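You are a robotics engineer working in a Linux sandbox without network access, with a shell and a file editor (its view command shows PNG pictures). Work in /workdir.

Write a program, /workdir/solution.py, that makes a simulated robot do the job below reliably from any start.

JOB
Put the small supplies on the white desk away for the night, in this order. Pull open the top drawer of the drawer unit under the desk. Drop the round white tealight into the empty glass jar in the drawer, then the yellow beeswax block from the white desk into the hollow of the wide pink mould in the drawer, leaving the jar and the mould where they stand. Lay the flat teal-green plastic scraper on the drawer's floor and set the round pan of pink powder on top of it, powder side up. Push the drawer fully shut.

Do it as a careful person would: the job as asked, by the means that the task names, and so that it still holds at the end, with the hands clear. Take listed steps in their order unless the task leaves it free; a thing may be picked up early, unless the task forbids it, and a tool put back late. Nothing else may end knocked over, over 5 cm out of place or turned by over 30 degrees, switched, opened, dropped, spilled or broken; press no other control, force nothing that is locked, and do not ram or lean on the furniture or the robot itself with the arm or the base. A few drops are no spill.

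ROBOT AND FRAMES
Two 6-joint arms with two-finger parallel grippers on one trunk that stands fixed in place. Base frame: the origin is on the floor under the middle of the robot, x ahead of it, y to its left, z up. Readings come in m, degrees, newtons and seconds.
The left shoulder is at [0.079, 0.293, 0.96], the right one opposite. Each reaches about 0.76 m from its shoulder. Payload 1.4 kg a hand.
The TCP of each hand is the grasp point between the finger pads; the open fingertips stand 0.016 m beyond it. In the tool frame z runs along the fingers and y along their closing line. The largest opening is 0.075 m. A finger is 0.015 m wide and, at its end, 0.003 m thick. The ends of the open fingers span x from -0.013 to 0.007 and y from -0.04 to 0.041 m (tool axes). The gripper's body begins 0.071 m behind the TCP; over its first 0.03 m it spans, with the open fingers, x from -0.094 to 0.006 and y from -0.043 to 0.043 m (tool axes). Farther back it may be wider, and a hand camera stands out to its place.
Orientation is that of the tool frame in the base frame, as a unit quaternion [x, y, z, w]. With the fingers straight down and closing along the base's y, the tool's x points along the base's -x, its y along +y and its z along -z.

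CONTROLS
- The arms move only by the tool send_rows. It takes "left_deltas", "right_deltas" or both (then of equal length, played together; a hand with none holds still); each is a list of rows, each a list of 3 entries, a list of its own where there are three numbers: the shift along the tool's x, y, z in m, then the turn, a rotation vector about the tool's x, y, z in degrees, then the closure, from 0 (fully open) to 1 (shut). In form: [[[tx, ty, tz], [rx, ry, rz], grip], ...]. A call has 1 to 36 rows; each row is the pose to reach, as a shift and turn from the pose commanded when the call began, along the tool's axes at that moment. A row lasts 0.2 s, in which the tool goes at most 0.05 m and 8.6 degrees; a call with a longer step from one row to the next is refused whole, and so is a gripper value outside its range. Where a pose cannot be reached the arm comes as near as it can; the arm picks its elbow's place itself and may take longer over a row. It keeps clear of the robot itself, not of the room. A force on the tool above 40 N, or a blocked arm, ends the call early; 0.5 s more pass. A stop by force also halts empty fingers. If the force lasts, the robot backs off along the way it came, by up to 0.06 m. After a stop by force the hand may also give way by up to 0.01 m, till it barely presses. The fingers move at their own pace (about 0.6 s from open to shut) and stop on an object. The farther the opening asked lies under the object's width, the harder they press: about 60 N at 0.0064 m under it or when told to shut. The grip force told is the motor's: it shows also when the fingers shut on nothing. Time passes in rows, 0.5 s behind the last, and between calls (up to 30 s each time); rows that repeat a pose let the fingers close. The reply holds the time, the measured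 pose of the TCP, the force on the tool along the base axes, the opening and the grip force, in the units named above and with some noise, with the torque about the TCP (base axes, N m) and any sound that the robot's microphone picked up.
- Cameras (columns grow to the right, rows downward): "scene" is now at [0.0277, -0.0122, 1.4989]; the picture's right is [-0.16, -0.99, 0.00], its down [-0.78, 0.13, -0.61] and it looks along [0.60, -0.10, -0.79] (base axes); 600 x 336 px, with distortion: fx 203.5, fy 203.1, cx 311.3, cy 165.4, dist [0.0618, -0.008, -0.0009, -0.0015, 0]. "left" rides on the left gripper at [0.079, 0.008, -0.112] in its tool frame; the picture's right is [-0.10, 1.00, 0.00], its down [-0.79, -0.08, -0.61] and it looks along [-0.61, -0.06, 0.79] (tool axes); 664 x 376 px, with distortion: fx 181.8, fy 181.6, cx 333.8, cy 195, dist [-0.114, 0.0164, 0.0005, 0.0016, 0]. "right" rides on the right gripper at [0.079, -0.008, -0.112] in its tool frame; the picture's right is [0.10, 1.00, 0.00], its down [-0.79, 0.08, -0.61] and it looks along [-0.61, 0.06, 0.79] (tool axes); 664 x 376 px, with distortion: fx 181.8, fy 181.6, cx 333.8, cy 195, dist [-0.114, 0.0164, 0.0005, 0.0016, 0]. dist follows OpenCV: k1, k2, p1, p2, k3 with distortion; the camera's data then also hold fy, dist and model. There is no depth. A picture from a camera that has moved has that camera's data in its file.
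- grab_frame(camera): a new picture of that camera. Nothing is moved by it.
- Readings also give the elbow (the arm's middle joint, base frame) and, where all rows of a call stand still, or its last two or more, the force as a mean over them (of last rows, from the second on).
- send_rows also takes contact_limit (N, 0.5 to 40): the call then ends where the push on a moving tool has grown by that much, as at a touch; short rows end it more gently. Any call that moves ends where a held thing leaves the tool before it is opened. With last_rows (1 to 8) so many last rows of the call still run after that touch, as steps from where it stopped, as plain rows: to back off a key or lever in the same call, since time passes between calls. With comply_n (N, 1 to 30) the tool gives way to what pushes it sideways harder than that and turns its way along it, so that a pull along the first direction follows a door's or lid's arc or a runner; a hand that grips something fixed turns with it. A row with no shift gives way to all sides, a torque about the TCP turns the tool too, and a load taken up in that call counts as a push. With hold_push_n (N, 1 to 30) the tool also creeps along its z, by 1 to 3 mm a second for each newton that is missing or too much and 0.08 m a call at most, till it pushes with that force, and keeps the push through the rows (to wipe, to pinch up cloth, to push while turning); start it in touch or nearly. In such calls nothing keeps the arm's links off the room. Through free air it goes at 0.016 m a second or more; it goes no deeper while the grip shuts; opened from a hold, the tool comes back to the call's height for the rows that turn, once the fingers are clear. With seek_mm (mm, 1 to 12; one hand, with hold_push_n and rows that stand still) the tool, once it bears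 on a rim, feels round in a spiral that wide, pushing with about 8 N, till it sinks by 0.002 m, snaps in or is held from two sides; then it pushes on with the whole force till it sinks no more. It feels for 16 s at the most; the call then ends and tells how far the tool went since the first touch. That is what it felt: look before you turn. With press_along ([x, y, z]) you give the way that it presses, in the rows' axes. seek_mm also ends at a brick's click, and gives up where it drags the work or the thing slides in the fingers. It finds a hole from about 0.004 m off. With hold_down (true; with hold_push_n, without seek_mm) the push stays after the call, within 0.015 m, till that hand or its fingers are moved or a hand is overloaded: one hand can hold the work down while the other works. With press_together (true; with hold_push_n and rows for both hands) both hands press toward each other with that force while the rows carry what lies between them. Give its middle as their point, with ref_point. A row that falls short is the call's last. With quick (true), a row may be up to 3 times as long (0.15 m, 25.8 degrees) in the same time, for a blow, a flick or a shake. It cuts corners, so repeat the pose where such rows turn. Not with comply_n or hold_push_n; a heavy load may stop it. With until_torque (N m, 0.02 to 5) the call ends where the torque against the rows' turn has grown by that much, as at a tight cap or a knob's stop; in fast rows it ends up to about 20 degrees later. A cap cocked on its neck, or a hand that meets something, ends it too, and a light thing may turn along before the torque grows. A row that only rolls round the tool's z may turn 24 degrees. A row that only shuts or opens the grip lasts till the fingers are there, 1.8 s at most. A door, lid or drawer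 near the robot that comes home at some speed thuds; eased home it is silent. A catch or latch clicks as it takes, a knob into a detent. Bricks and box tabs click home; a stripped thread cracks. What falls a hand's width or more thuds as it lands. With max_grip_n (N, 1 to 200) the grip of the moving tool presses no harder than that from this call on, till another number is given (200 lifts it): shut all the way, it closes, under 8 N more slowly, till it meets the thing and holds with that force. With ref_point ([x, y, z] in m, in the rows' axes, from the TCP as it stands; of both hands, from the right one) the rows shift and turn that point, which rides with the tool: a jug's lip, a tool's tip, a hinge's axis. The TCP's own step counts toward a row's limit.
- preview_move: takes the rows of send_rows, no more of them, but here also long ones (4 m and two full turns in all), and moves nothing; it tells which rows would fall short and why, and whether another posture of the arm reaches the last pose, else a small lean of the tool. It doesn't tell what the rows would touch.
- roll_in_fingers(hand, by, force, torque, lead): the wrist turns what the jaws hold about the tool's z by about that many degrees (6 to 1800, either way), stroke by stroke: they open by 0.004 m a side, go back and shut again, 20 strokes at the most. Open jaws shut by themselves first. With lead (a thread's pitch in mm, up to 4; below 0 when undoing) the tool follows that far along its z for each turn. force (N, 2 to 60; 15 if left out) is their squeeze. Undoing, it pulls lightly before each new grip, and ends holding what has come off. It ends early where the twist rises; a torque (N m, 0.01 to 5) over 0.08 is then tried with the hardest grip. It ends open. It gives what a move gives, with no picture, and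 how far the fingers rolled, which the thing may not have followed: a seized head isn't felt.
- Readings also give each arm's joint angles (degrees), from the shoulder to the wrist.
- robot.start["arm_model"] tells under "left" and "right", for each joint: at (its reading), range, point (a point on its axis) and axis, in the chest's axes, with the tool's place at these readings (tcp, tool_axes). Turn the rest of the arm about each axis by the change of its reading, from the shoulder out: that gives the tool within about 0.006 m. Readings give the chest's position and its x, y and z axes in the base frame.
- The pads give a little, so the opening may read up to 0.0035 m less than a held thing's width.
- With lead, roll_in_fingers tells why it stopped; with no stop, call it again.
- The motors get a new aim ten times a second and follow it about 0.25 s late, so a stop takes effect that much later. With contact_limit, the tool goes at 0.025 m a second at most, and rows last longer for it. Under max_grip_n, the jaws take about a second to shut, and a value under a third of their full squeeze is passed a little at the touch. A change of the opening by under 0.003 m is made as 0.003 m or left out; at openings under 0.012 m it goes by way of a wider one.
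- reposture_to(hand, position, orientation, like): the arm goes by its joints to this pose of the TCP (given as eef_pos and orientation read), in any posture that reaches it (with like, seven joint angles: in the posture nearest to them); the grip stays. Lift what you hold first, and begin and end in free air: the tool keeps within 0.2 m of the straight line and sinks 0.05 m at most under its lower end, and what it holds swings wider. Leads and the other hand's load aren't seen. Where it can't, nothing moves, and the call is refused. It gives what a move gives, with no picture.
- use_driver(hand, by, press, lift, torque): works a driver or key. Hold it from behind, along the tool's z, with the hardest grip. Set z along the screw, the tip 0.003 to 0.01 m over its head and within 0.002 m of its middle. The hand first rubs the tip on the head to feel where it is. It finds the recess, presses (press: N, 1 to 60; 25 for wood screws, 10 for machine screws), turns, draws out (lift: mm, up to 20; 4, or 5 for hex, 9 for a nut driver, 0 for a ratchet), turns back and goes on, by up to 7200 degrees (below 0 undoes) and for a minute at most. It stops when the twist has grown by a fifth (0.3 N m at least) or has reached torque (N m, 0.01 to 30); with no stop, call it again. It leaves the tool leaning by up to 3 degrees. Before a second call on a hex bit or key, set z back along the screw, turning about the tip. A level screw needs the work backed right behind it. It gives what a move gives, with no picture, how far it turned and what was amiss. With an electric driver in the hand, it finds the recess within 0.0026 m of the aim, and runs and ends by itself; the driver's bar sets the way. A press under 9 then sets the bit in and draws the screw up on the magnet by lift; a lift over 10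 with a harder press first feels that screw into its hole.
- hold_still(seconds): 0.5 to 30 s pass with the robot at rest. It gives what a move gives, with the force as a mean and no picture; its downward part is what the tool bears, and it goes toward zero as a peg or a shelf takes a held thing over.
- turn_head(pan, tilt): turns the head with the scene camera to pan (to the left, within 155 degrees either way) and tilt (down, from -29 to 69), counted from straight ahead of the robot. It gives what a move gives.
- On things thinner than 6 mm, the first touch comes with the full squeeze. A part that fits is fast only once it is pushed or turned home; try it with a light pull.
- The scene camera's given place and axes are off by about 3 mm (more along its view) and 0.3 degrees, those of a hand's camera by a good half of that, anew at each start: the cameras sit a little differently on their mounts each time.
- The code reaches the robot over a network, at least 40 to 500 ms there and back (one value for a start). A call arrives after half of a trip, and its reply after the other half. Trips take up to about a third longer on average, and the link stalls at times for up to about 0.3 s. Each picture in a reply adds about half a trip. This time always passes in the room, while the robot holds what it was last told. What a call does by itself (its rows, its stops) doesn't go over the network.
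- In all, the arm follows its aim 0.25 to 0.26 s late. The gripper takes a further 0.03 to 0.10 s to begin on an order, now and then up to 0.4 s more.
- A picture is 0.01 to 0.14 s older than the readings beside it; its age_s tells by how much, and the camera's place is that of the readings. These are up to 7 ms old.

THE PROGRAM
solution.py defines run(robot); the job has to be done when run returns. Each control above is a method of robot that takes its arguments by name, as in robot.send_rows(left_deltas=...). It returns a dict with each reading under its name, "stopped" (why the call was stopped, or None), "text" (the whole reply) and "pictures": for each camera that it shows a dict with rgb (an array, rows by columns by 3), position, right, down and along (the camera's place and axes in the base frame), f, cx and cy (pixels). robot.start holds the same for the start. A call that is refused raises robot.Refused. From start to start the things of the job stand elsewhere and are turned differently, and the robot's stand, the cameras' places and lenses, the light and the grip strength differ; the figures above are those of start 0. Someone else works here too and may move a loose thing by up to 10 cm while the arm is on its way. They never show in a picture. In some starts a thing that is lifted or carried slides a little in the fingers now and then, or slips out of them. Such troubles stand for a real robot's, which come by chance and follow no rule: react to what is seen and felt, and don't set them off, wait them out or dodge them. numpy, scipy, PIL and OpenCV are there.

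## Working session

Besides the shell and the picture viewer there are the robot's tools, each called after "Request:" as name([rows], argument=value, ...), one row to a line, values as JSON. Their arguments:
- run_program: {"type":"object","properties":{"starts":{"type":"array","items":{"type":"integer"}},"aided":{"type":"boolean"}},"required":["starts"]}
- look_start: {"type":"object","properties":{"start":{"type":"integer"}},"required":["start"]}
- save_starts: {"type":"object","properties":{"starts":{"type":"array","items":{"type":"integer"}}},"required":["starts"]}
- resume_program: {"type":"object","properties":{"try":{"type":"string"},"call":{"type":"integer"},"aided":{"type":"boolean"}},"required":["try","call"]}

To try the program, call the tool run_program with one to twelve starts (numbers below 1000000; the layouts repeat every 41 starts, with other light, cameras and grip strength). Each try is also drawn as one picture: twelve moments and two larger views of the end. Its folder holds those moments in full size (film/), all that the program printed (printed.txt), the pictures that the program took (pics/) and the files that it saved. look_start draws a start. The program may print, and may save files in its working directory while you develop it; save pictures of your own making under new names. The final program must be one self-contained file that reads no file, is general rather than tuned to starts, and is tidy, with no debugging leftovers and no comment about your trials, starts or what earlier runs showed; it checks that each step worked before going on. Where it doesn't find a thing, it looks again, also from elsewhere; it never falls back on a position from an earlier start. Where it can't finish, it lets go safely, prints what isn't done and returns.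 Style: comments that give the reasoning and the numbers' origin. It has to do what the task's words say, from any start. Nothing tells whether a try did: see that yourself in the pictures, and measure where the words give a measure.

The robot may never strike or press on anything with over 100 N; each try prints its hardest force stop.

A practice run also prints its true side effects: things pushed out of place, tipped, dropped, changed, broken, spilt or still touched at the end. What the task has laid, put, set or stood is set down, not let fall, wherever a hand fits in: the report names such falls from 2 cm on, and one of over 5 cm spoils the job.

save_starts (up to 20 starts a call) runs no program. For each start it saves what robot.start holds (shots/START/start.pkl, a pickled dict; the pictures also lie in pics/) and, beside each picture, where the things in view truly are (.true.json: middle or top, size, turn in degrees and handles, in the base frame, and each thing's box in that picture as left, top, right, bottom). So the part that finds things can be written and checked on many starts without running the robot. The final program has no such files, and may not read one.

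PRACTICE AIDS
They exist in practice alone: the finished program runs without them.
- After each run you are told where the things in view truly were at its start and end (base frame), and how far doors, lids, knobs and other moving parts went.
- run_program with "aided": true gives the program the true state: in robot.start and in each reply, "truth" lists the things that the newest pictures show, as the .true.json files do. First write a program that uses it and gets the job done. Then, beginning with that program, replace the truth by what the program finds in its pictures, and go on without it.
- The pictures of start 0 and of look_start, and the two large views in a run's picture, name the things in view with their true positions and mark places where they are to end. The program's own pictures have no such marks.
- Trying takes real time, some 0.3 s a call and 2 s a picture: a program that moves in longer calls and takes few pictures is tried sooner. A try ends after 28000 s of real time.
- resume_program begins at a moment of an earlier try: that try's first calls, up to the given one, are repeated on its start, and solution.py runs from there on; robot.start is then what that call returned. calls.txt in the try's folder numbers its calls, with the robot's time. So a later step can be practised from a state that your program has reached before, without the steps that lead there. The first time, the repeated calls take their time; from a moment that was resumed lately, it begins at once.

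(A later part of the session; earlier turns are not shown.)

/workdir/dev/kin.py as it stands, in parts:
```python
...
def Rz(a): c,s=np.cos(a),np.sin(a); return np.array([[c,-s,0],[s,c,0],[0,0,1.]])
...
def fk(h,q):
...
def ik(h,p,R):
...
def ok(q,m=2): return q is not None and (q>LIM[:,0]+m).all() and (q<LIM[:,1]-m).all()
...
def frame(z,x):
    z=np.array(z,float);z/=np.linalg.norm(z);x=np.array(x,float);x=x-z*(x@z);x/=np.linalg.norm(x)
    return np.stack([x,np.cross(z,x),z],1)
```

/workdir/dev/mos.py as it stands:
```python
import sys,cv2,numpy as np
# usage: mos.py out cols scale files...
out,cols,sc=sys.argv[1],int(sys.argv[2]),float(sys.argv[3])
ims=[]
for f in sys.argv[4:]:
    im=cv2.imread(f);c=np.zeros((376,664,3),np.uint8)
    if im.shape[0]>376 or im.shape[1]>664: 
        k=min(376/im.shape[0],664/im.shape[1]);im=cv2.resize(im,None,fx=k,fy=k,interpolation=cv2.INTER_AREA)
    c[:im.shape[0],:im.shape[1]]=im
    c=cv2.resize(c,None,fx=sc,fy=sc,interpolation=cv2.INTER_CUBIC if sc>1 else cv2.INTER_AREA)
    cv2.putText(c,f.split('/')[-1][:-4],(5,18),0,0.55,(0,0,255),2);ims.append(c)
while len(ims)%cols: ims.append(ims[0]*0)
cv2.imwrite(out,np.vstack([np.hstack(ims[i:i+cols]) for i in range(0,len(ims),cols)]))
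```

View /workdir/pics/a.png

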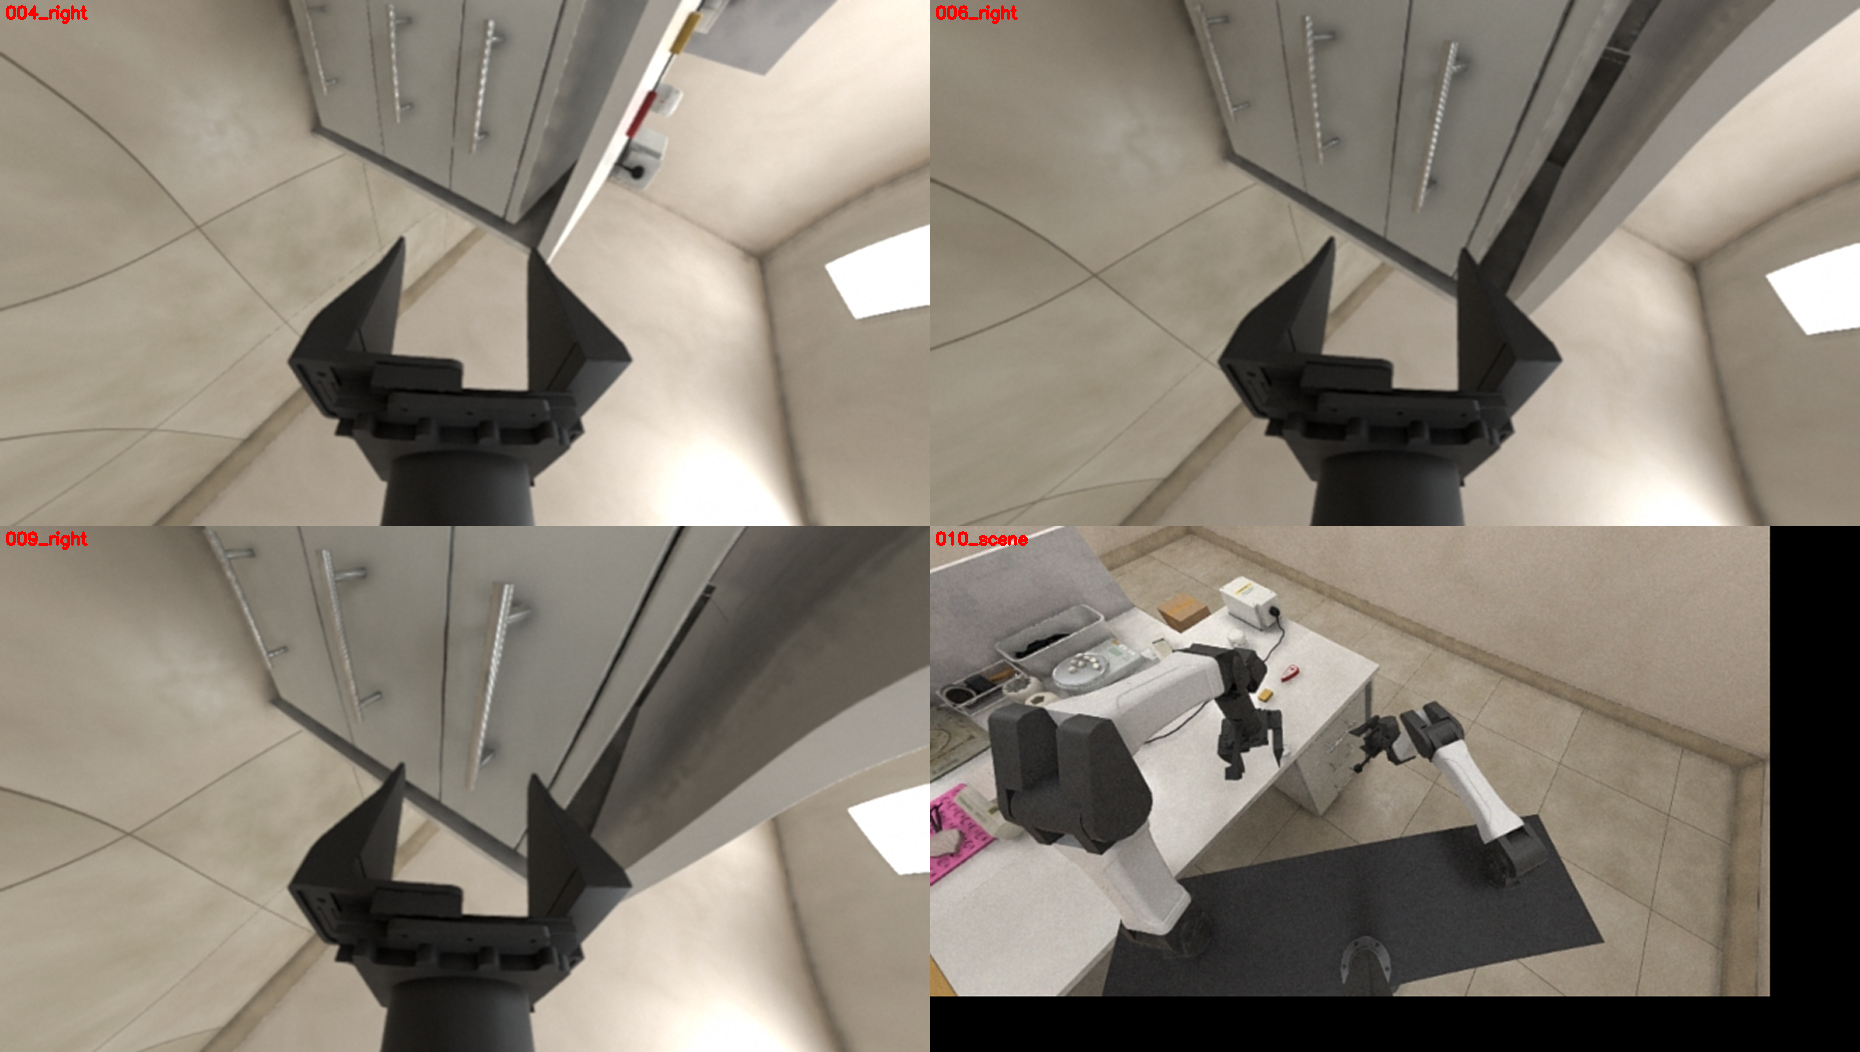

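View /workdir/runs/004_start0/film.png

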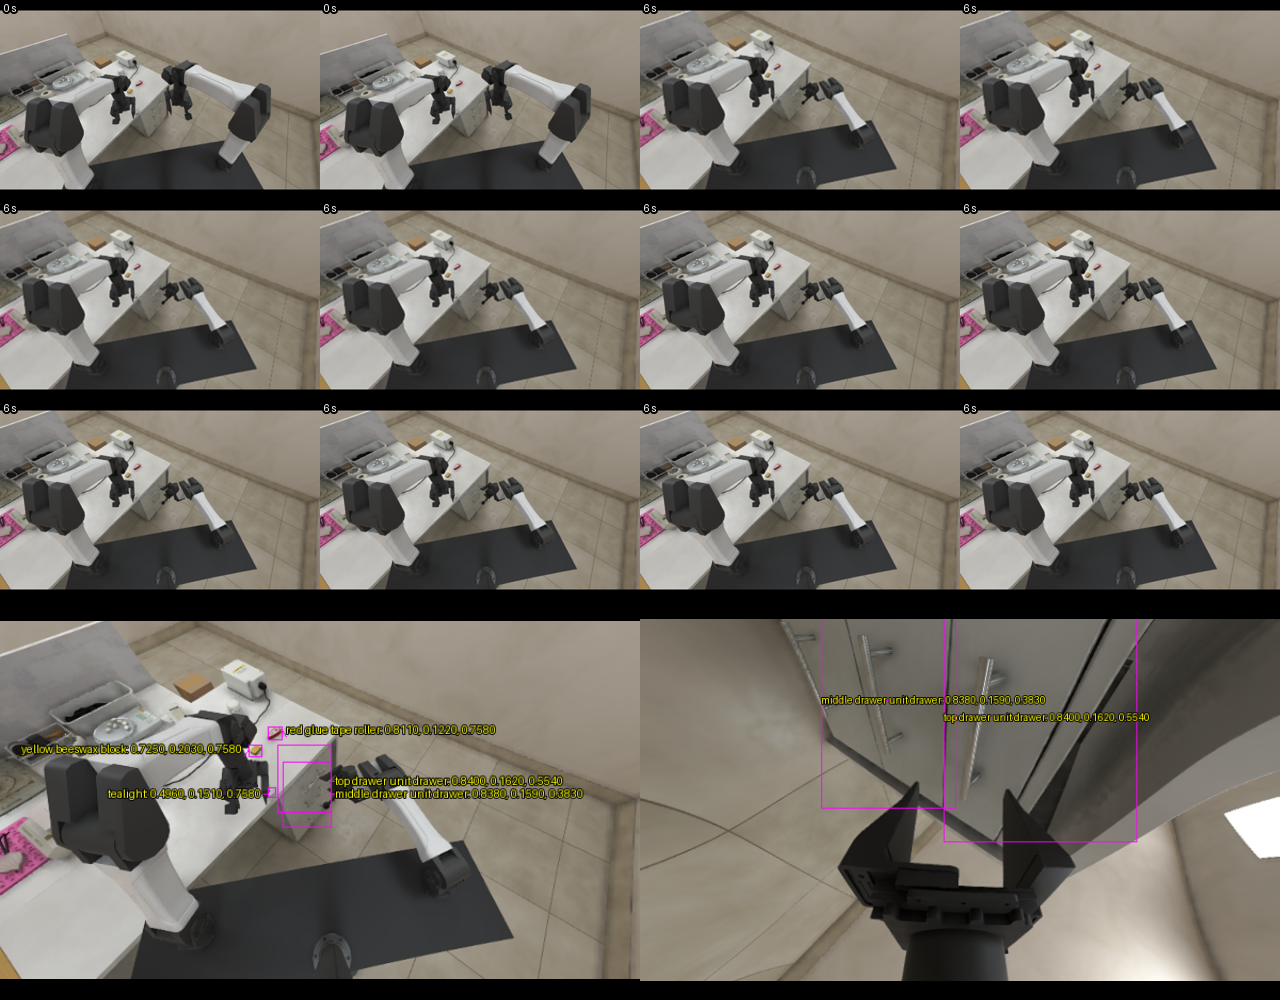

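```bash
cd /workdir; cat > dev/ex.py <<'E'
import pickle,time
LOG=[]
def show(r,h,tag=''):
    print(tag,r['time_s'],r['stopped'],r[h+'_eef_pos'],r[h+'_orientation'],'F',r[h+'_force'],r[h+'_width'],r[h+'_grip_force'],r[h+'_joint angles'],[l for l in r['text'].split('\n') if not l.startswith(('left_','right_','chest','head','time_s')) and 'allow' not in l])
    LOG.append((tag,r))
class Arm:
    def __init__(s,robot,h):
        s.robot=robot;s.h=h;s.r=robot.start;s.g=0;s.sync()
    def sync(s):
        s.p=np.array(s.r[s.h+'_eef_pos']);s.R=Rot.from_quat(s.r[s.h+'_orientation']).as_matrix()
    def repo(s,p,R):
        s.r=s.robot.reposture_to(hand=s.h,position=list(p),orientation=list(Rot.from_matrix(R).as_quat()));s.p=np.array(p);s.R=R;show(s.r,s.h,'repo')
    def move(s,p=None,R=None,g=None,step=.03,hold=0,tag='move',**kw):
        p=s.p if p is None else np.array(p);R=s.R if R is None else R;s.g=s.g if g is None else g
        d=s.R.T@(p-s.p);w=Rot.from_matrix(s.R.T@R).as_rotvec(degrees=True)
        n=int(max(1,np.ceil(np.linalg.norm(d)/step),np.ceil(np.linalg.norm(w)/7)))
        rows=[[list(d*min(1,k/n)),list(w*min(1,k/n)),s.g] for k in range(1,n+1+hold)]
        s.r=s.robot.send_rows(**{s.h+'_deltas':rows},**kw);s.p=p;s.R=R
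        show(s.r,s.h,tag+' '+str(p.round(4)))
        if s.r['stopped']: s.sync()
def pic(robot,c):
    r=robot.grab_frame(camera=c);LOG.append(('pic',r));return r
E
cat > dev/ex2.py <<'E'
def run(robot):
    r=robot.start
    dr=[t for t in r['truth'] if 'drawer' in t['name']][0]
    H=np.array(dr['handles'][0]);a=np.array(dr['axis']);a/=np.linalg.norm(a);u=np.array([-a[1],a[0],0])
    A=Arm(robot,'right');B=Arm(robot,'left')
    r=robot.turn_head(pan=-10,tilt=60)
    pitch=np.radians(35)
    z=Rz(np.radians(-15))@(-a)*np.cos(pitch)+np.array([0,0,-np.sin(pitch)])
    R=frame(z,-u)
    A.repo(H+a*.2+[0,0,.1],R)
    A.move(H-z*.06,g=.45);pic(robot,'right')
    A.move(H+[0,0,-.005],step=.01,contact_limit=12);pic(robot,'right')
    A.move(g=1,hold=4);pic(robot,'right')
    for k in range(4):
        A.move(A.p+a*.1,step=.015,comply_n=8)
        pic(robot,'scene')
    pic(robot,'right')
    A.move(g=.4,hold=3)
    A.move(A.p-z*.06)
    A.move(A.p+[0,0,.2])
    Rd=frame([0,0,-1],[-1,0,0])
    A.repo([.35,-.25,.8],Rd);pic(robot,'right')
    A.move([.45,-.2,.72],g=0);pic(robot,'right')
    A.move([.45,-.2,.85],g=0)
    A.repo([.25,-.6,.95],Rd);r=pic(robot,'scene');print(r['truth'])
    pickle.dump(LOG,open('log.pkl','wb'))
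E
cat dev/kin.py dev/ex.py dev/ex2.py > solution.py
```

```text
(no output)
```

Request:
run_program(starts=[0], aided=true)

```text
start 0: the program ran to its end; ended at 29 s after 27 calls; force stops 0; side effects: none; picture: runs/005_start0/film.png
truly, at the start (base frame, m): top drawer unit drawer middle [0.84, 0.162, 0.554], slid to 0.0 (shut 0.0, open 0.535); tealight middle [0.496, 0.151, 0.758], turned -144.0 degrees; yellow beeswax block middle [0.725, 0.203, 0.758], turned 144.0 degrees; green plastic wax scraper middle [0.712, 0.298, 0.753], turned 61.0 degrees; pan of pink mica middle [0.56, 0.299, 0.756], turned 38.0 degrees
truly, at the end (base frame, m): top drawer unit drawer middle [0.565, -0.113, 0.554], slid to 0.3884 (shut 0.0, open 0.535); tealight middle [0.496, 0.151, 0.758], turned -144.0 degrees; spare candle jar middle [0.693, -0.115, 0.571], turned -171.0 degrees; yellow beeswax block middle [0.725, 0.203, 0.758], turned 144.0 degrees; flat pink lotus mould middle [0.691, 0.069, 0.555], turned -13.0 degrees; green plastic wax scraper middle [0.712, 0.298, 0.753], turned 61.0 degrees; top drawer unit drawer inside top [0.611, -0.067, 0.537], turned -45.0 degrees; pan of pink mica middle [0.56, 0.299, 0.756], turned 38.0 degrees
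truly, parts that move: top drawer unit drawer slides from 0 (shut) to 535 (open) mm: 0 at the start, 0 to 388.4 on the way, 388.4 at the end; middle drawer unit drawer slides from 0 (shut) to 535 (open) mm: 0 at the start, 0 to 0 on the way, 0 at the end; front wick peg jaw turns from 0 (shut) to 14 (open) degrees: -0 at the start, -0 to -0 on the way, -0 at the end; middle wick peg jaw turns from 0 (shut) to 14 (open) degrees: -0 at the start, -0 to -0 on the way, -0 at the end; back wick peg jaw turns from 0 (shut) to 14 (open) degrees: -0 at the start, -0 to -0 on the way, -0 at the end
0, 44.4, 38.5] []
move [ 0.3622 -0.3168  0.565 ] 20.4 None [0.367, -0.3121, 0.5681] [0.385, 0.795, 0.392, 0.258] F [1.1, 0.7, -0.4] 0.0447 0.1 [-29.0, 89.3, 0.0, 123.9, -70.0, 44.4, 38.7] []
move [ 0.3196 -0.3414  0.5994] 21.5 None [0.321, -0.34, 0.5965] [0.385, 0.8, 0.379, 0.26] F [0.6, 2.9, -5.7] 0.0447 0.1 [-40.4, 81.4, 0.0, 133.8, -60.8, 39.8, 23.2] []
move [ 0.3196 -0.3414  0.7994] 22.3 None [0.3217, -0.3413, 0.6114] [0.383, 0.801, 0.379, 0.262] F [0.7, -0.5, -2.3] 0.0447 0.0 [-40.6, 77.8, 0.0, 136.4, -59.8, 39.7, 22.8] ["right hand out of reach, approached as far as the arm can: row 1 (row 1: the arm would meet the robot's body; short by 0.013 m and 0.0 degrees)"]
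repo 23.7 None [0.3489, -0.2497, 0.7981] [0.004, 1.0, 0.0, -0.003] F [-0.2, -0.7, -1.5] 0.0447 0.0 [8.5, 27.1, 0.0, 115.1, 38.1, 89.9, 9.0] []
move [ 0.45 -0.2   0.72] 25.4 None [0.4504, -0.2013, 0.7239] [-0.003, 1.0, 0.003, 0.004] F [-8.0, -2.2, 2.5] 0.0747 0.0 [12.8, 55.3, 0.0, 83.7, 40.4, 89.8, 12.5] []
move [ 0.45 -0.2   0.85] 27.1 None [0.4451, -0.2007, 0.8423] [-0.003, 1.0, 0.0, -0.007] F [-0.4, -0.1, -2.1] 0.0747 0.1 [13.0, 43.4, 0.0, 76.4, 61.0, 89.8, 12.7] []
repo 28.6 None [0.2513, -0.6037, 0.947] [0.002, 1.0, -0.003, -0.001] F [6.6, -6.5, 0.6] 0.0747 0.1 [-52.1, 25.0, 0.0, 81.5, 73.3, 90.3, -51.9] []
[{'name': 'top drawer unit drawer', 'centre': [0.565, -0.113, 0.554], 'handles': [[0.37, -0.308, 0.57]], 'moves': 'slides', 'axis': [-0.71, -0.71, 0.0], 'now': 0.3884, 'shut_open': [0.0, 0.535]}, {'name': 'tealight', 'centre': [0.496, 0.151, 0.758], 'size': [0.038, 0.038, 0.017], 'yaw': -144.0, 'tilt': 0, 'foot_top_z': [0.75, 0.767]}, {'name': 'spare candle jar', 'centre': [0.693, -0.115, 0.571], 'size': [0.063, 0.061, 0.068], 'yaw': -171.0, 'tilt': 0, 'foot_top_z': [0.537, 0.605]}, {'name': 'yellow beeswax block', 'centre': [0.725, 0.203, 0.758], 'size': [0.045, 0.03, 0.016], 'yaw': 144.0, 'tilt': 0, 'foot_top_z': [0.75, 0.766]}, {'name': 'flat pink lotus mould', 'centre': [0.691, 0.069, 0.555], 'size': [0.11, 0.11, 0.035], 'yaw': -13.0, 'tilt': 0, 'foot_top_z': [0.537, 0.572]}, {'name': 'green plastic wax scraper', 'centre': [0.712, 0.298, 0.753], 'size': [0.075, 0.05, 0.007], 'yaw': 61.0, 'tilt': 0, 'foot_top_z': [0.75, 0.757]}, {'name': 'top drawer unit drawer inside', 'top': [0.611, -0.067, 0.537], 'size': [0.321, 0.546], 'yaw': -45.0}, {'name': 'pan of pink mica', 'centre': [0.56, 0.299, 0.756], 'size': [0.05, 0.05, 0.012], 'yaw': 38.0, 'tilt': 0, 'foot_top_z':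 [0.75, 0.762]}]
```

```bash
cd /workdir; head -12 runs/005_start0/printed.txt | cut -c1-330; P=runs/005_start0/pics; ls $P/*.png | xargs -n1 basename | tr '\n' ' '; python3 dev/mos.py pics/a.png 2 1.4 $(ls $P/*.png | tail -n +4 | sed -n '2p;3p;8,11p')
```

```text
repo 2.8 None [0.5084, -0.1758, 0.6749] [0.379, 0.799, 0.382, 0.268] F [1.5, -0.3, 2.9] 0.075 0.1 [3.4, 65.5, 0.0, 120.2, -58.3, 68.6, 64.8] []
move [ 0.6024 -0.0586  0.6044] 4.6 None [0.6051, -0.0575, 0.6103] [0.379, 0.8, 0.384, 0.264] F [-5.7, -2.6, 5.5] 0.041 0.1 [17.0, 87.8, 0.0, 75.5, -38.2, 79.3, 73.3] []
move [ 0.645 -0.034  0.565] 7.8 None [0.6489, -0.0343, 0.5716] [0.379, 0.8, 0.383, 0.264] F [-3.8, -2.3, 4.2] 0.041 0.0 [18.0, 107.3, 0.0, 38.0, -20.1, 80.1, 73.8] []
move [ 0.645 -0.034  0.565] 9.7 None [0.6462, -0.0363, 0.5649] [0.383, 0.802, 0.377, 0.263] F [-2.7, -2.8, 3.1] 0.0117 59.9 [18.1, 107.8, 0.0, 38.0, -19.9, 80.7, 74.0] []
move [ 0.5743 -0.1047  0.565 ] 11.8 None [0.5802, -0.105, 0.5647] [0.387, 0.794, 0.38, 0.275] F [6.9, 3.9, -2.8] 0.0117 59.7 [12.5, 93.8, 0.0, 79.3, -48.0, 77.2, 71.2] []
move [ 0.5036 -0.1754  0.565 ] 13.9 None [0.5102, -0.1743, 0.5642] [0.388, 0.794, 0.379, 0.274] F [5.6, 3.5, -2.0] 0.0117 59.8 [4.0, 90.0, 0.0, 101.4, -64.6, 70.2, 66.1] []
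move [ 0.4329 -0.2461  0.565 ] 16.0 None [0.437, -0.2433, 0.5649] [0.387, 0.799, 0.379, 0.261] F [2.5, 3.0, -0.4] 0.0117 59.9 [-9.3, 89.3, 0.0, 116.1, -73.2, 59.2, 56.3] []
move [ 0.3622 -0.3168  0.565 ] 18.1 None [0.3669, -0.3125, 0.5681] [0.385, 0.795, 0.391, 0.259] F [3.7, 4.5, 0.3] 0.0117 60.1 [-29.0, 89.3, 0.0, 124.0, -70.0, 44.4, 38.5] []
move [ 0.3622 -0.3168  0.565 ] 20.4 None [0.367, -0.3121, 0.5681] [0.385, 0.795, 0.392, 0.258] F [1.1, 0.7, -0.4] 0.0447 0.1 [-29.0, 89.3, 0.0, 123.9, -70.0, 44.4, 38.7] []
move [ 0.3196 -0.3414  0.5994] 21.5 None [0.321, -0.34, 0.5965] [0.385, 0.8, 0.379, 0.26] F [0.6, 2.9, -5.7] 0.0447 0.1 [-40.4, 81.4, 0.0, 133.8, -60.8, 39.8, 23.2] []
move [ 0.3196 -0.3414  0.7994] 22.3 None [0.3217, -0.3413, 0.6114] [0.383, 0.801, 0.379, 0.262] F [0.7, -0.5, -2.3] 0.0447 0.0 [-40.6, 77.8, 0.0, 136.4, -59.8, 39.7, 22.8] ["right hand out of reach, approached as far as the arm can: row 1 (row 1: the arm would meet the robot's body; short by 0.013 m and 0.0 degrees)"]
repo 23.7 None [0.3489, -0.2497, 0.7981] [0.004, 1.0, 0.0, -0.003] F [-0.2, -0.7, -1.5] 0.0447 0.0 [8.5, 27.1, 0.0, 115.1, 38.1, 89.9, 9.0] []
000_left.png 000_right.png 000_scene.png 004_right.png 007_right.png 009_right.png 011_scene.png 013_scene.png 015_scene.png 017_scene.png 018_right.png 024_right.png 026_right.png 029_scene.png 
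```

View /workdir/pics/a.png

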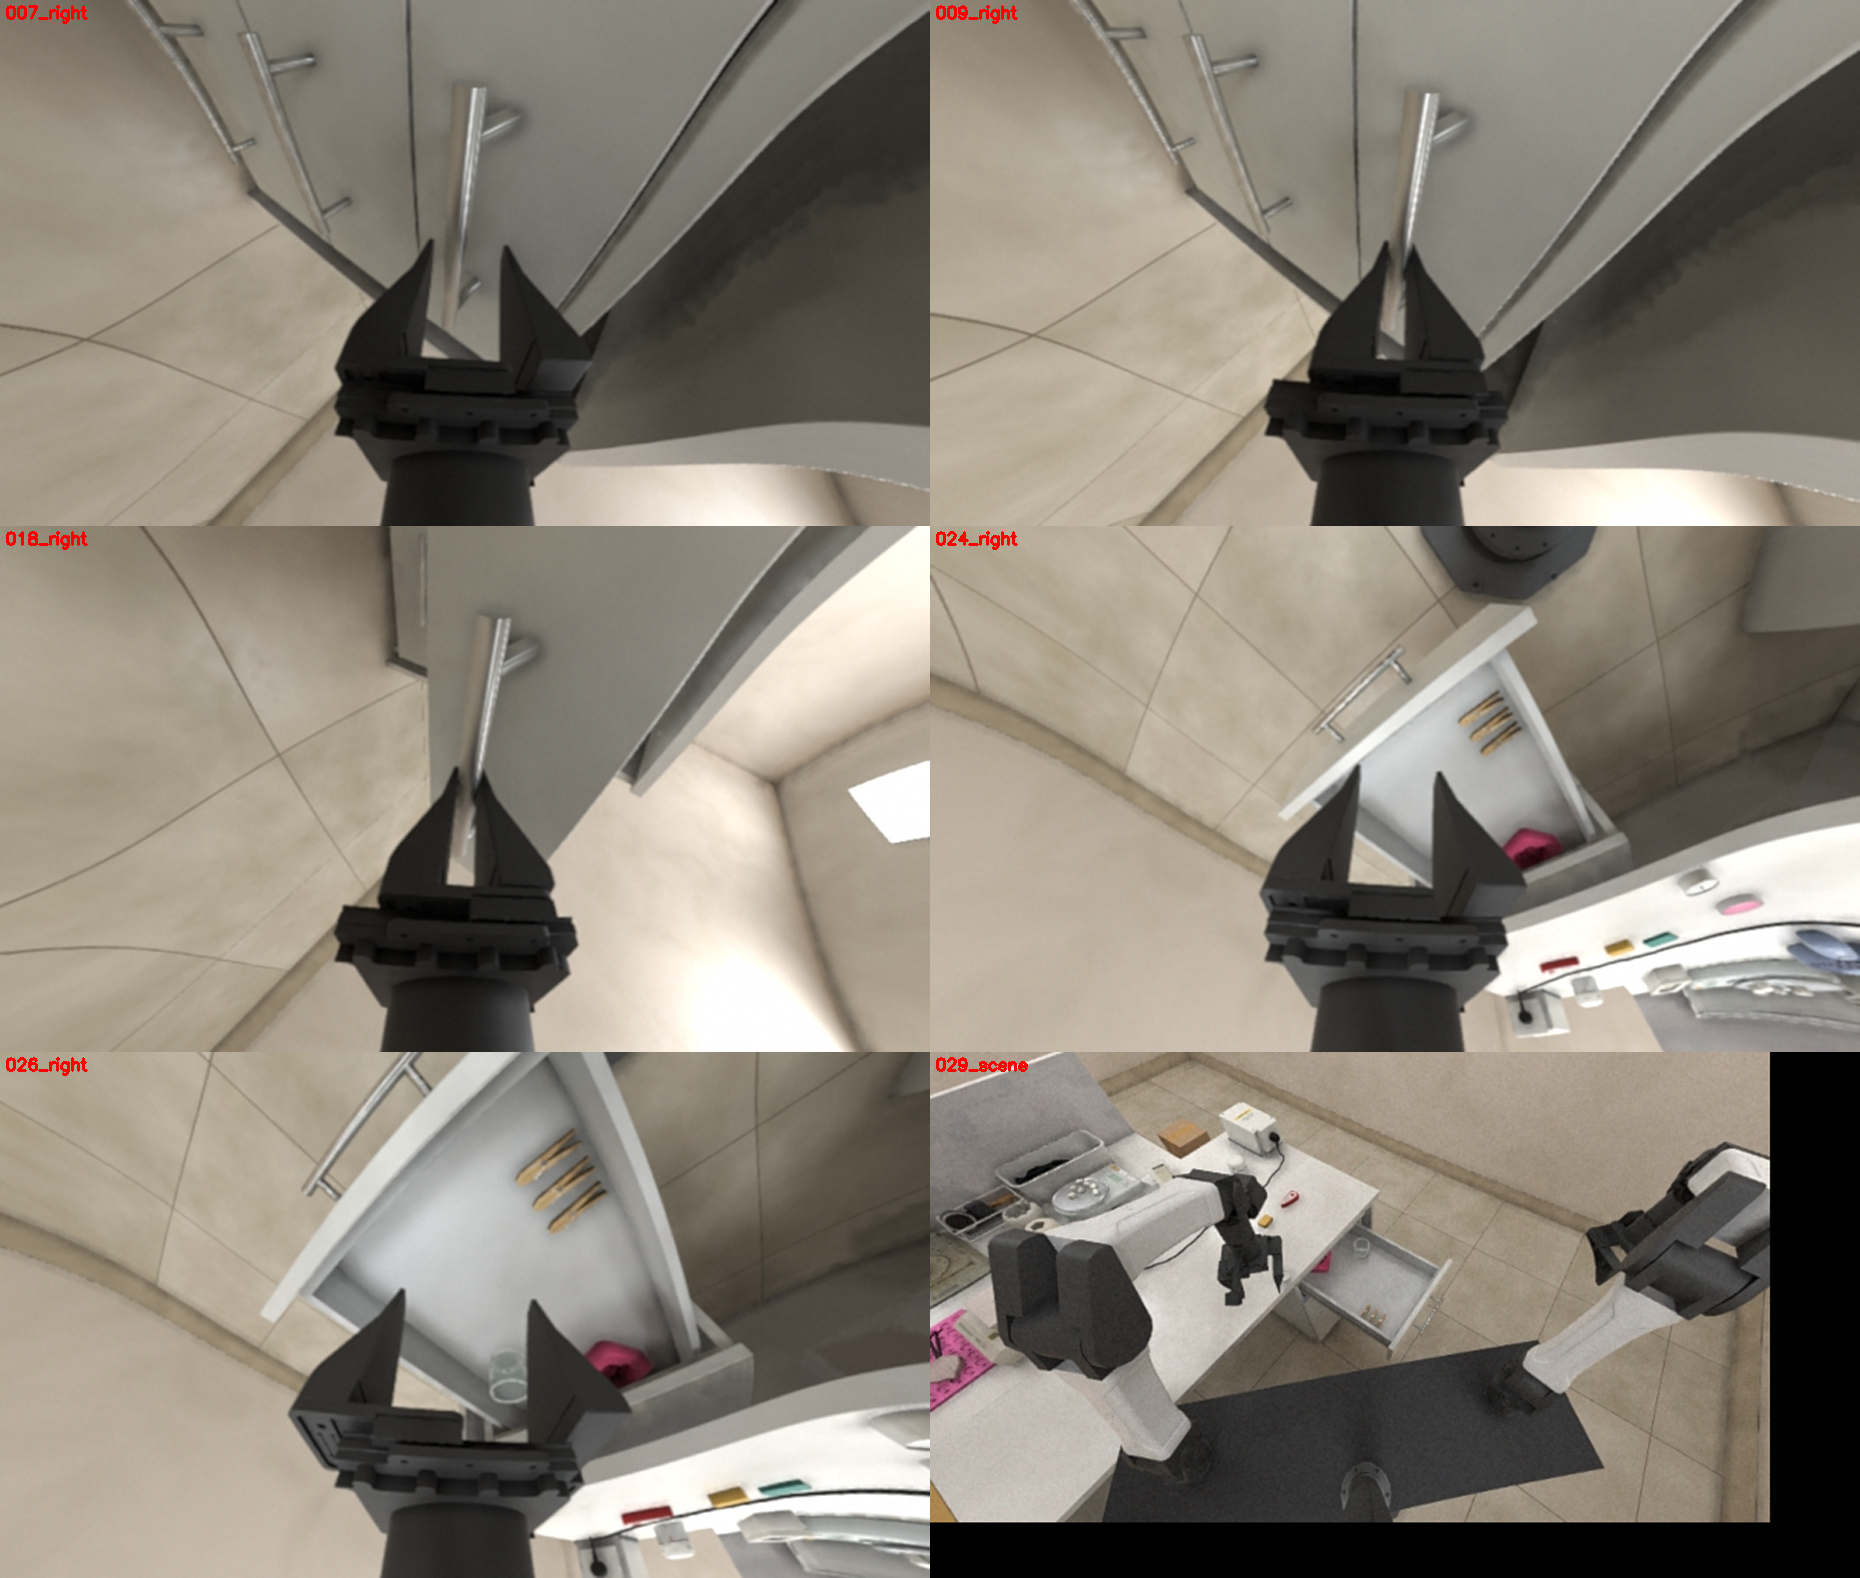

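```bash
cd /workdir; cat > dev/cam.py <<'E'
import numpy as np,cv2,json,pickle
def camR(p):
    M=np.stack([p['right'],p['down'],p['along']],1).astype(float);U,_,V=np.linalg.svd(M);return U@V
def proj(p,X,R=None,c=None):
    R=camR(p) if R is None else R;c=np.array(p['position']) if c is None else c
    Y=(np.asarray(X,float)-c)@R;z=np.maximum(Y[...,2],1e-3);x=Y[...,0]/z;y=Y[...,1]/z
    k1,k2,p1,p2,_=p['dist'];r2=x*x+y*y;f=1+k1*r2+k2*r2*r2
    uv=np.stack([p['f']*(x*f+2*p1*x*y+p2*(r2+2*x*x))+p['cx'],p['fy']*(y*f+p1*(r2+2*y*y)+2*p2*x*y)+p['cy']],-1)
    uv[(Y[...,2]<1e-2)|(r2>6)]=-1e3
    return uv
def rays(p,uv):
    uv=np.asarray(uv,float);K=np.array([[p['f'],0,p['cx']],[0,p['fy'],p['cy']],[0,0,1]])
    n=cv2.undistortPointsIter(uv.reshape(-1,1,2),K,np.array(p['dist'],float),None,None,(3,60,1e-9)).reshape(uv.shape)
    d=np.concatenate([n,np.ones(uv.shape[:-1]+(1,))],-1);return d/np.linalg.norm(d,axis=-1,keepdims=True)
def truth(s):
    th={}
    for c in ['scene','left','right']:
        for t in json.load(open(f'/workdir/shots/{s}/pics/000_{c}.true.json'))['things']: th[t['name']]=t
    return th
def deskframe(dr):
    a=np.array(dr['axis'],float);a/=np.linalg.norm(a);O=np.array(dr['handles'][0])-a*dr['now'];O[2]=0
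    return O,np.stack([a,[-a[1],a[0],0],[0,0,1]],1)
def start(s): return pickle.load(open(f'/workdir/shots/{s}/start.pkl','rb'))
def sample(p,X,**k):
    uv=proj(p,X,**k).astype(np.float32)
    im=cv2.remap(p['rgb'],uv[...,0],uv[...,1],cv2.INTER_CUBIC).astype(np.float32)
    H,W=p['rgb'].shape[:2];im[(uv[...,0]<1)|(uv[...,0]>W-2)|(uv[...,1]<1)|(uv[...,1]>H-2)]=np.nan
    return im
def grid(im,x0,y0,res,step=.1,sx=1,sy=1):
    im=np.ascontiguousarray(np.nan_to_num(im).clip(0,255).astype(np.uint8));H,W=im.shape[:2]
    for v in np.arange(-2,2,step):
        c=int(round((v-x0)/res*sx));r=int(round((v-y0)/res*sy))
        if 0<=c<W: im[::6,c]=(255,0,0);cv2.putText(im,f'{v:.2f}',(c+2,12),0,.4,(255,0,0),1)
        if 0<=r<H: im[r,::6]=(255,0,0);cv2.putText(im,f'{v:.2f}',(2,r-2),0,.4,(255,0,0),1)
    return im
E
cat > t.py <<'E'
import sys;sys.path.insert(0,'dev')
from cam import *
import warnings;warnings.simplefilter('ignore')
res=.002
U,A=np.meshgrid(np.arange(-1.5,.5,res),np.arange(-1.1,.15,res))
L=[];M=[]
U2,Z2=np.meshgrid(np.arange(-.4,.4,.002),np.arange(.8,0,-.002))
for s in range(40):
    O,D=deskframe(truth(s)['top drawer unit drawer']);p=start(s)['pictures']['scene']
    L.append(sample(p,O+np.stack([A,U,A*0+.75],-1)@D.T).astype(np.float16))
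    if abs(D[0,0])>.5: M.append(sample(p,O+np.stack([U2*0-.0,U2,Z2],-1)@D.T))
L=np.array(L);im=np.concatenate([np.nanmedian(L[:,i:i+50].astype(np.float32),0) for i in range(0,L.shape[1],50)])
im=cv2.resize(im,None,fx=1.6,fy=1.6)
cv2.imwrite('pics/a.png',grid(im,-1.5,-1.1,res/1.6)[...,::-1])
E
python3 t.py
```

```text
(no output)
```

View /workdir/pics/a.png

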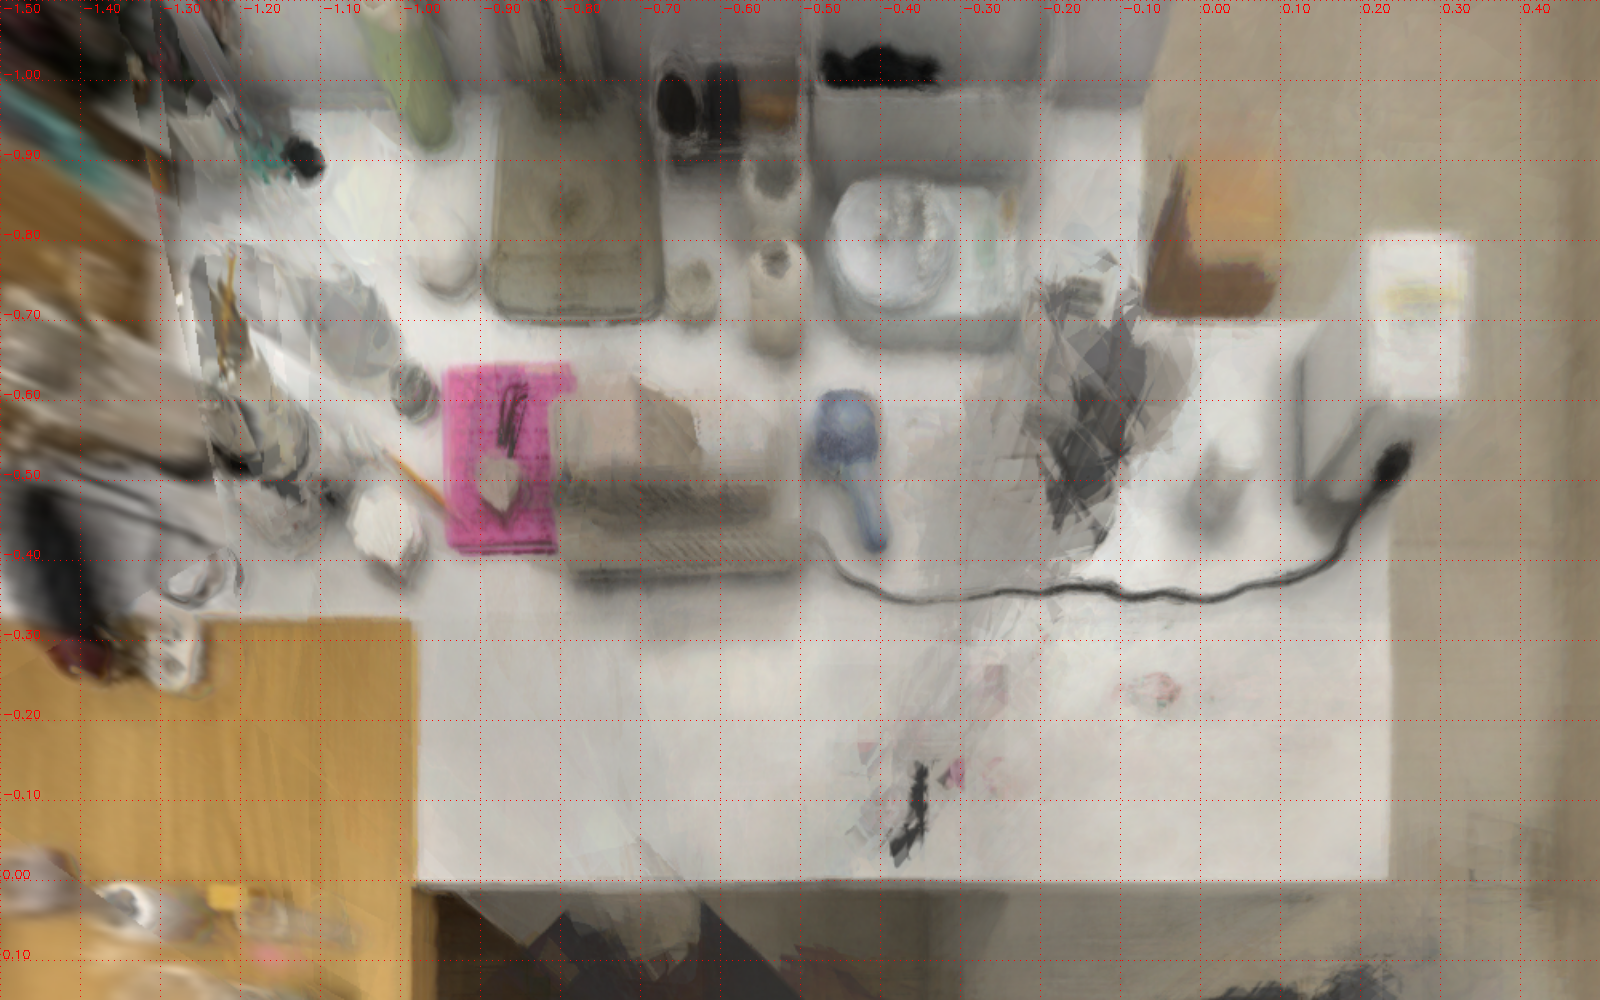

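```bash
cd /workdir
cat > dev/ex3.py <<'E'
def run(robot):
    A=Arm(robot,'right');B=Arm(robot,'left')
    r=robot.turn_head(pan=-20,tilt=50);r=pic(robot,'scene');P=r['pictures']['scene']
    c=np.array(P['position']);al=np.array(P['along'])
    rng=np.random.default_rng(0)
    for ax,sg in ((1,1),(0,1),(0,-1)):
        best=None
        for k in range(4000):
            v=al+rng.normal(size=3)*.2;v/=np.linalg.norm(v);mid=c+v*.33
            z=np.cross(v,rng.normal(size=3));z/=np.linalg.norm(z)
            R=frame(z,-sg*v) if ax==0 else frame(z,np.cross(-sg*v,z))
            p=mid+z*.07
            q=ik('right',p,R)
            if not ok(q,8) or p[2]<1.1: continue
            W=fk('right',q)[2];s=v@al
            if best is None or s>best[0]: best=(s,p,R)
        if best is None: print('none',ax,sg);continue
        try:
            A.repo(best[1],best[2])
        except robot.Refused as e: print(e);continue
        A.move(g=0,hold=3);pic(robot,'scene');pic(robot,'right');A.move(g=1,hold=3);pic(robot,'scene');pic(robot,'right')
    pickle.dump(LOG,open('log.pkl','wb'))
E
cat dev/kin.py dev/ex.py dev/ex3.py > solution.py
```

```text
(no output)
```

Request:
run_program(starts=[27], aided=true)

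```text
start 27: the program ran to its end; ended at 15 s after 17 calls; force stops 0; side effects: none; picture: runs/006_start27/film.png
truly, at the start (base frame, m): top drawer unit drawer middle [0.84, 0.303, 0.554], slid to 0.0 (shut 0.0, open 0.535); tealight middle [0.611, 0.308, 0.758], turned 61.0 degrees; yellow beeswax block middle [0.65, 0.169, 0.758], turned -45.0 degrees; green plastic wax scraper middle [0.663, 0.513, 0.753], turned -149.0 degrees; pan of pink mica middle [0.521, 0.405, 0.756], turned -131.0 degrees
truly, at the end (base frame, m): top drawer unit drawer middle [0.84, 0.303, 0.554], slid to 0.0 (shut 0.0, open 0.535); tealight middle [0.611, 0.308, 0.758], turned 61.0 degrees; yellow beeswax block middle [0.65, 0.169, 0.758], turned -45.0 degrees; green plastic wax scraper middle [0.663, 0.513, 0.753], turned -149.0 degrees; pan of pink mica middle [0.521, 0.405, 0.756], turned -131.0 degrees
truly, parts that move: top drawer unit drawer slides from 0 (shut) to 535 (open) mm: 0 at the start, 0 to 0 on the way, 0 at the end
repo 3.7 None [0.2554, -0.0347, 1.2614] [-0.09, 0.668, 0.622, 0.398] F [-1.2, 2.2, 2.0] 0.075 0.1 [32.5, -33.7, 0.0, 117.3, 0.3, 57.5, 53.1] []
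move [ 0.2562 -0.0347  1.2553] 5.2 None [0.2555, -0.0347, 1.2614] [-0.09, 0.668, 0.622, 0.397] F [-0.5, 1.4, 0.8] 0.075 0.2 [32.5, -33.7, 0.0, 117.3, 0.3, 57.5, 53.1] []
move [ 0.2562 -0.0347  1.2553] 7.5 None [0.2558, -0.0343, 1.257] [-0.089, 0.672, 0.621, 0.394] F [-0.4, -0.6, -0.3] 0.0 41.0 [32.5, -33.8, 0.0, 117.9, 0.4, 57.6, 53.0] []
repo 9.5 None [0.2235, -0.0337, 1.2271] [0.346, 0.733, 0.519, -0.273] F [-2.9, -0.1, -2.4] 0.0 41.2 [26.7, -21.0, 0.0, 105.0, 44.7, 30.0, 108.2] []
move [ 0.2246 -0.0331  1.2293] 11.3 None [0.2238, -0.0331, 1.2278] [0.347, 0.733, 0.518, -0.273] F [-2.0, 0.8, -2.8] 0.075 0.1 [26.7, -20.7, 0.0, 104.5, 45.2, 30.0, 108.2] []
move [ 0.2246 -0.0331  1.2293] 14.0 None [0.2238, -0.0332, 1.228] [0.346, 0.733, 0.518, -0.273] F [-1.6, 0.8, -1.7] 0.0 39.5 [26.7, -20.7, 0.0, 104.5, 45.2, 30.0, 108.1] []
it found no way there; nothing moved
```

```bash
cd /workdir; cat > t.py <<'E'
import sys;sys.path.insert(0,'dev')
from cam import *;from kin import *
L=pickle.load(open('runs/006_start27/log.pkl','rb'))
S=[r for t,r in L if t=='pic' and 'scene' in r['pictures']][1:]
mv=[r for t,r in L if t.startswith('move')]
print(S[0].keys())
out=[]
for k,(r,m) in enumerate(zip(S,mv)):
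    p=np.array(m['right_eef_pos']);R=Rot.from_quat(m['right_orientation']).as_matrix()
    res=.0005
    h,z=np.meshgrid(np.arange(-.16,.14,res),np.arange(-.26,.04,res))
    X=np.stack([h,h*0,z],-1) if k<2 else np.stack([h*0-.02,h,z],-1)
    out.append(grid(sample(r['pictures']['scene'],p+X@R.T)*1.6,-.16,-.26,res,.04))
cv2.imwrite('pics/a.png',np.hstack([out[0],out[2],out[3]])[...,::-1])
E
python3 t.py
```

```text
dict_keys(['stopped', 'text', 'taken', 'truth', 'pictures'])
```

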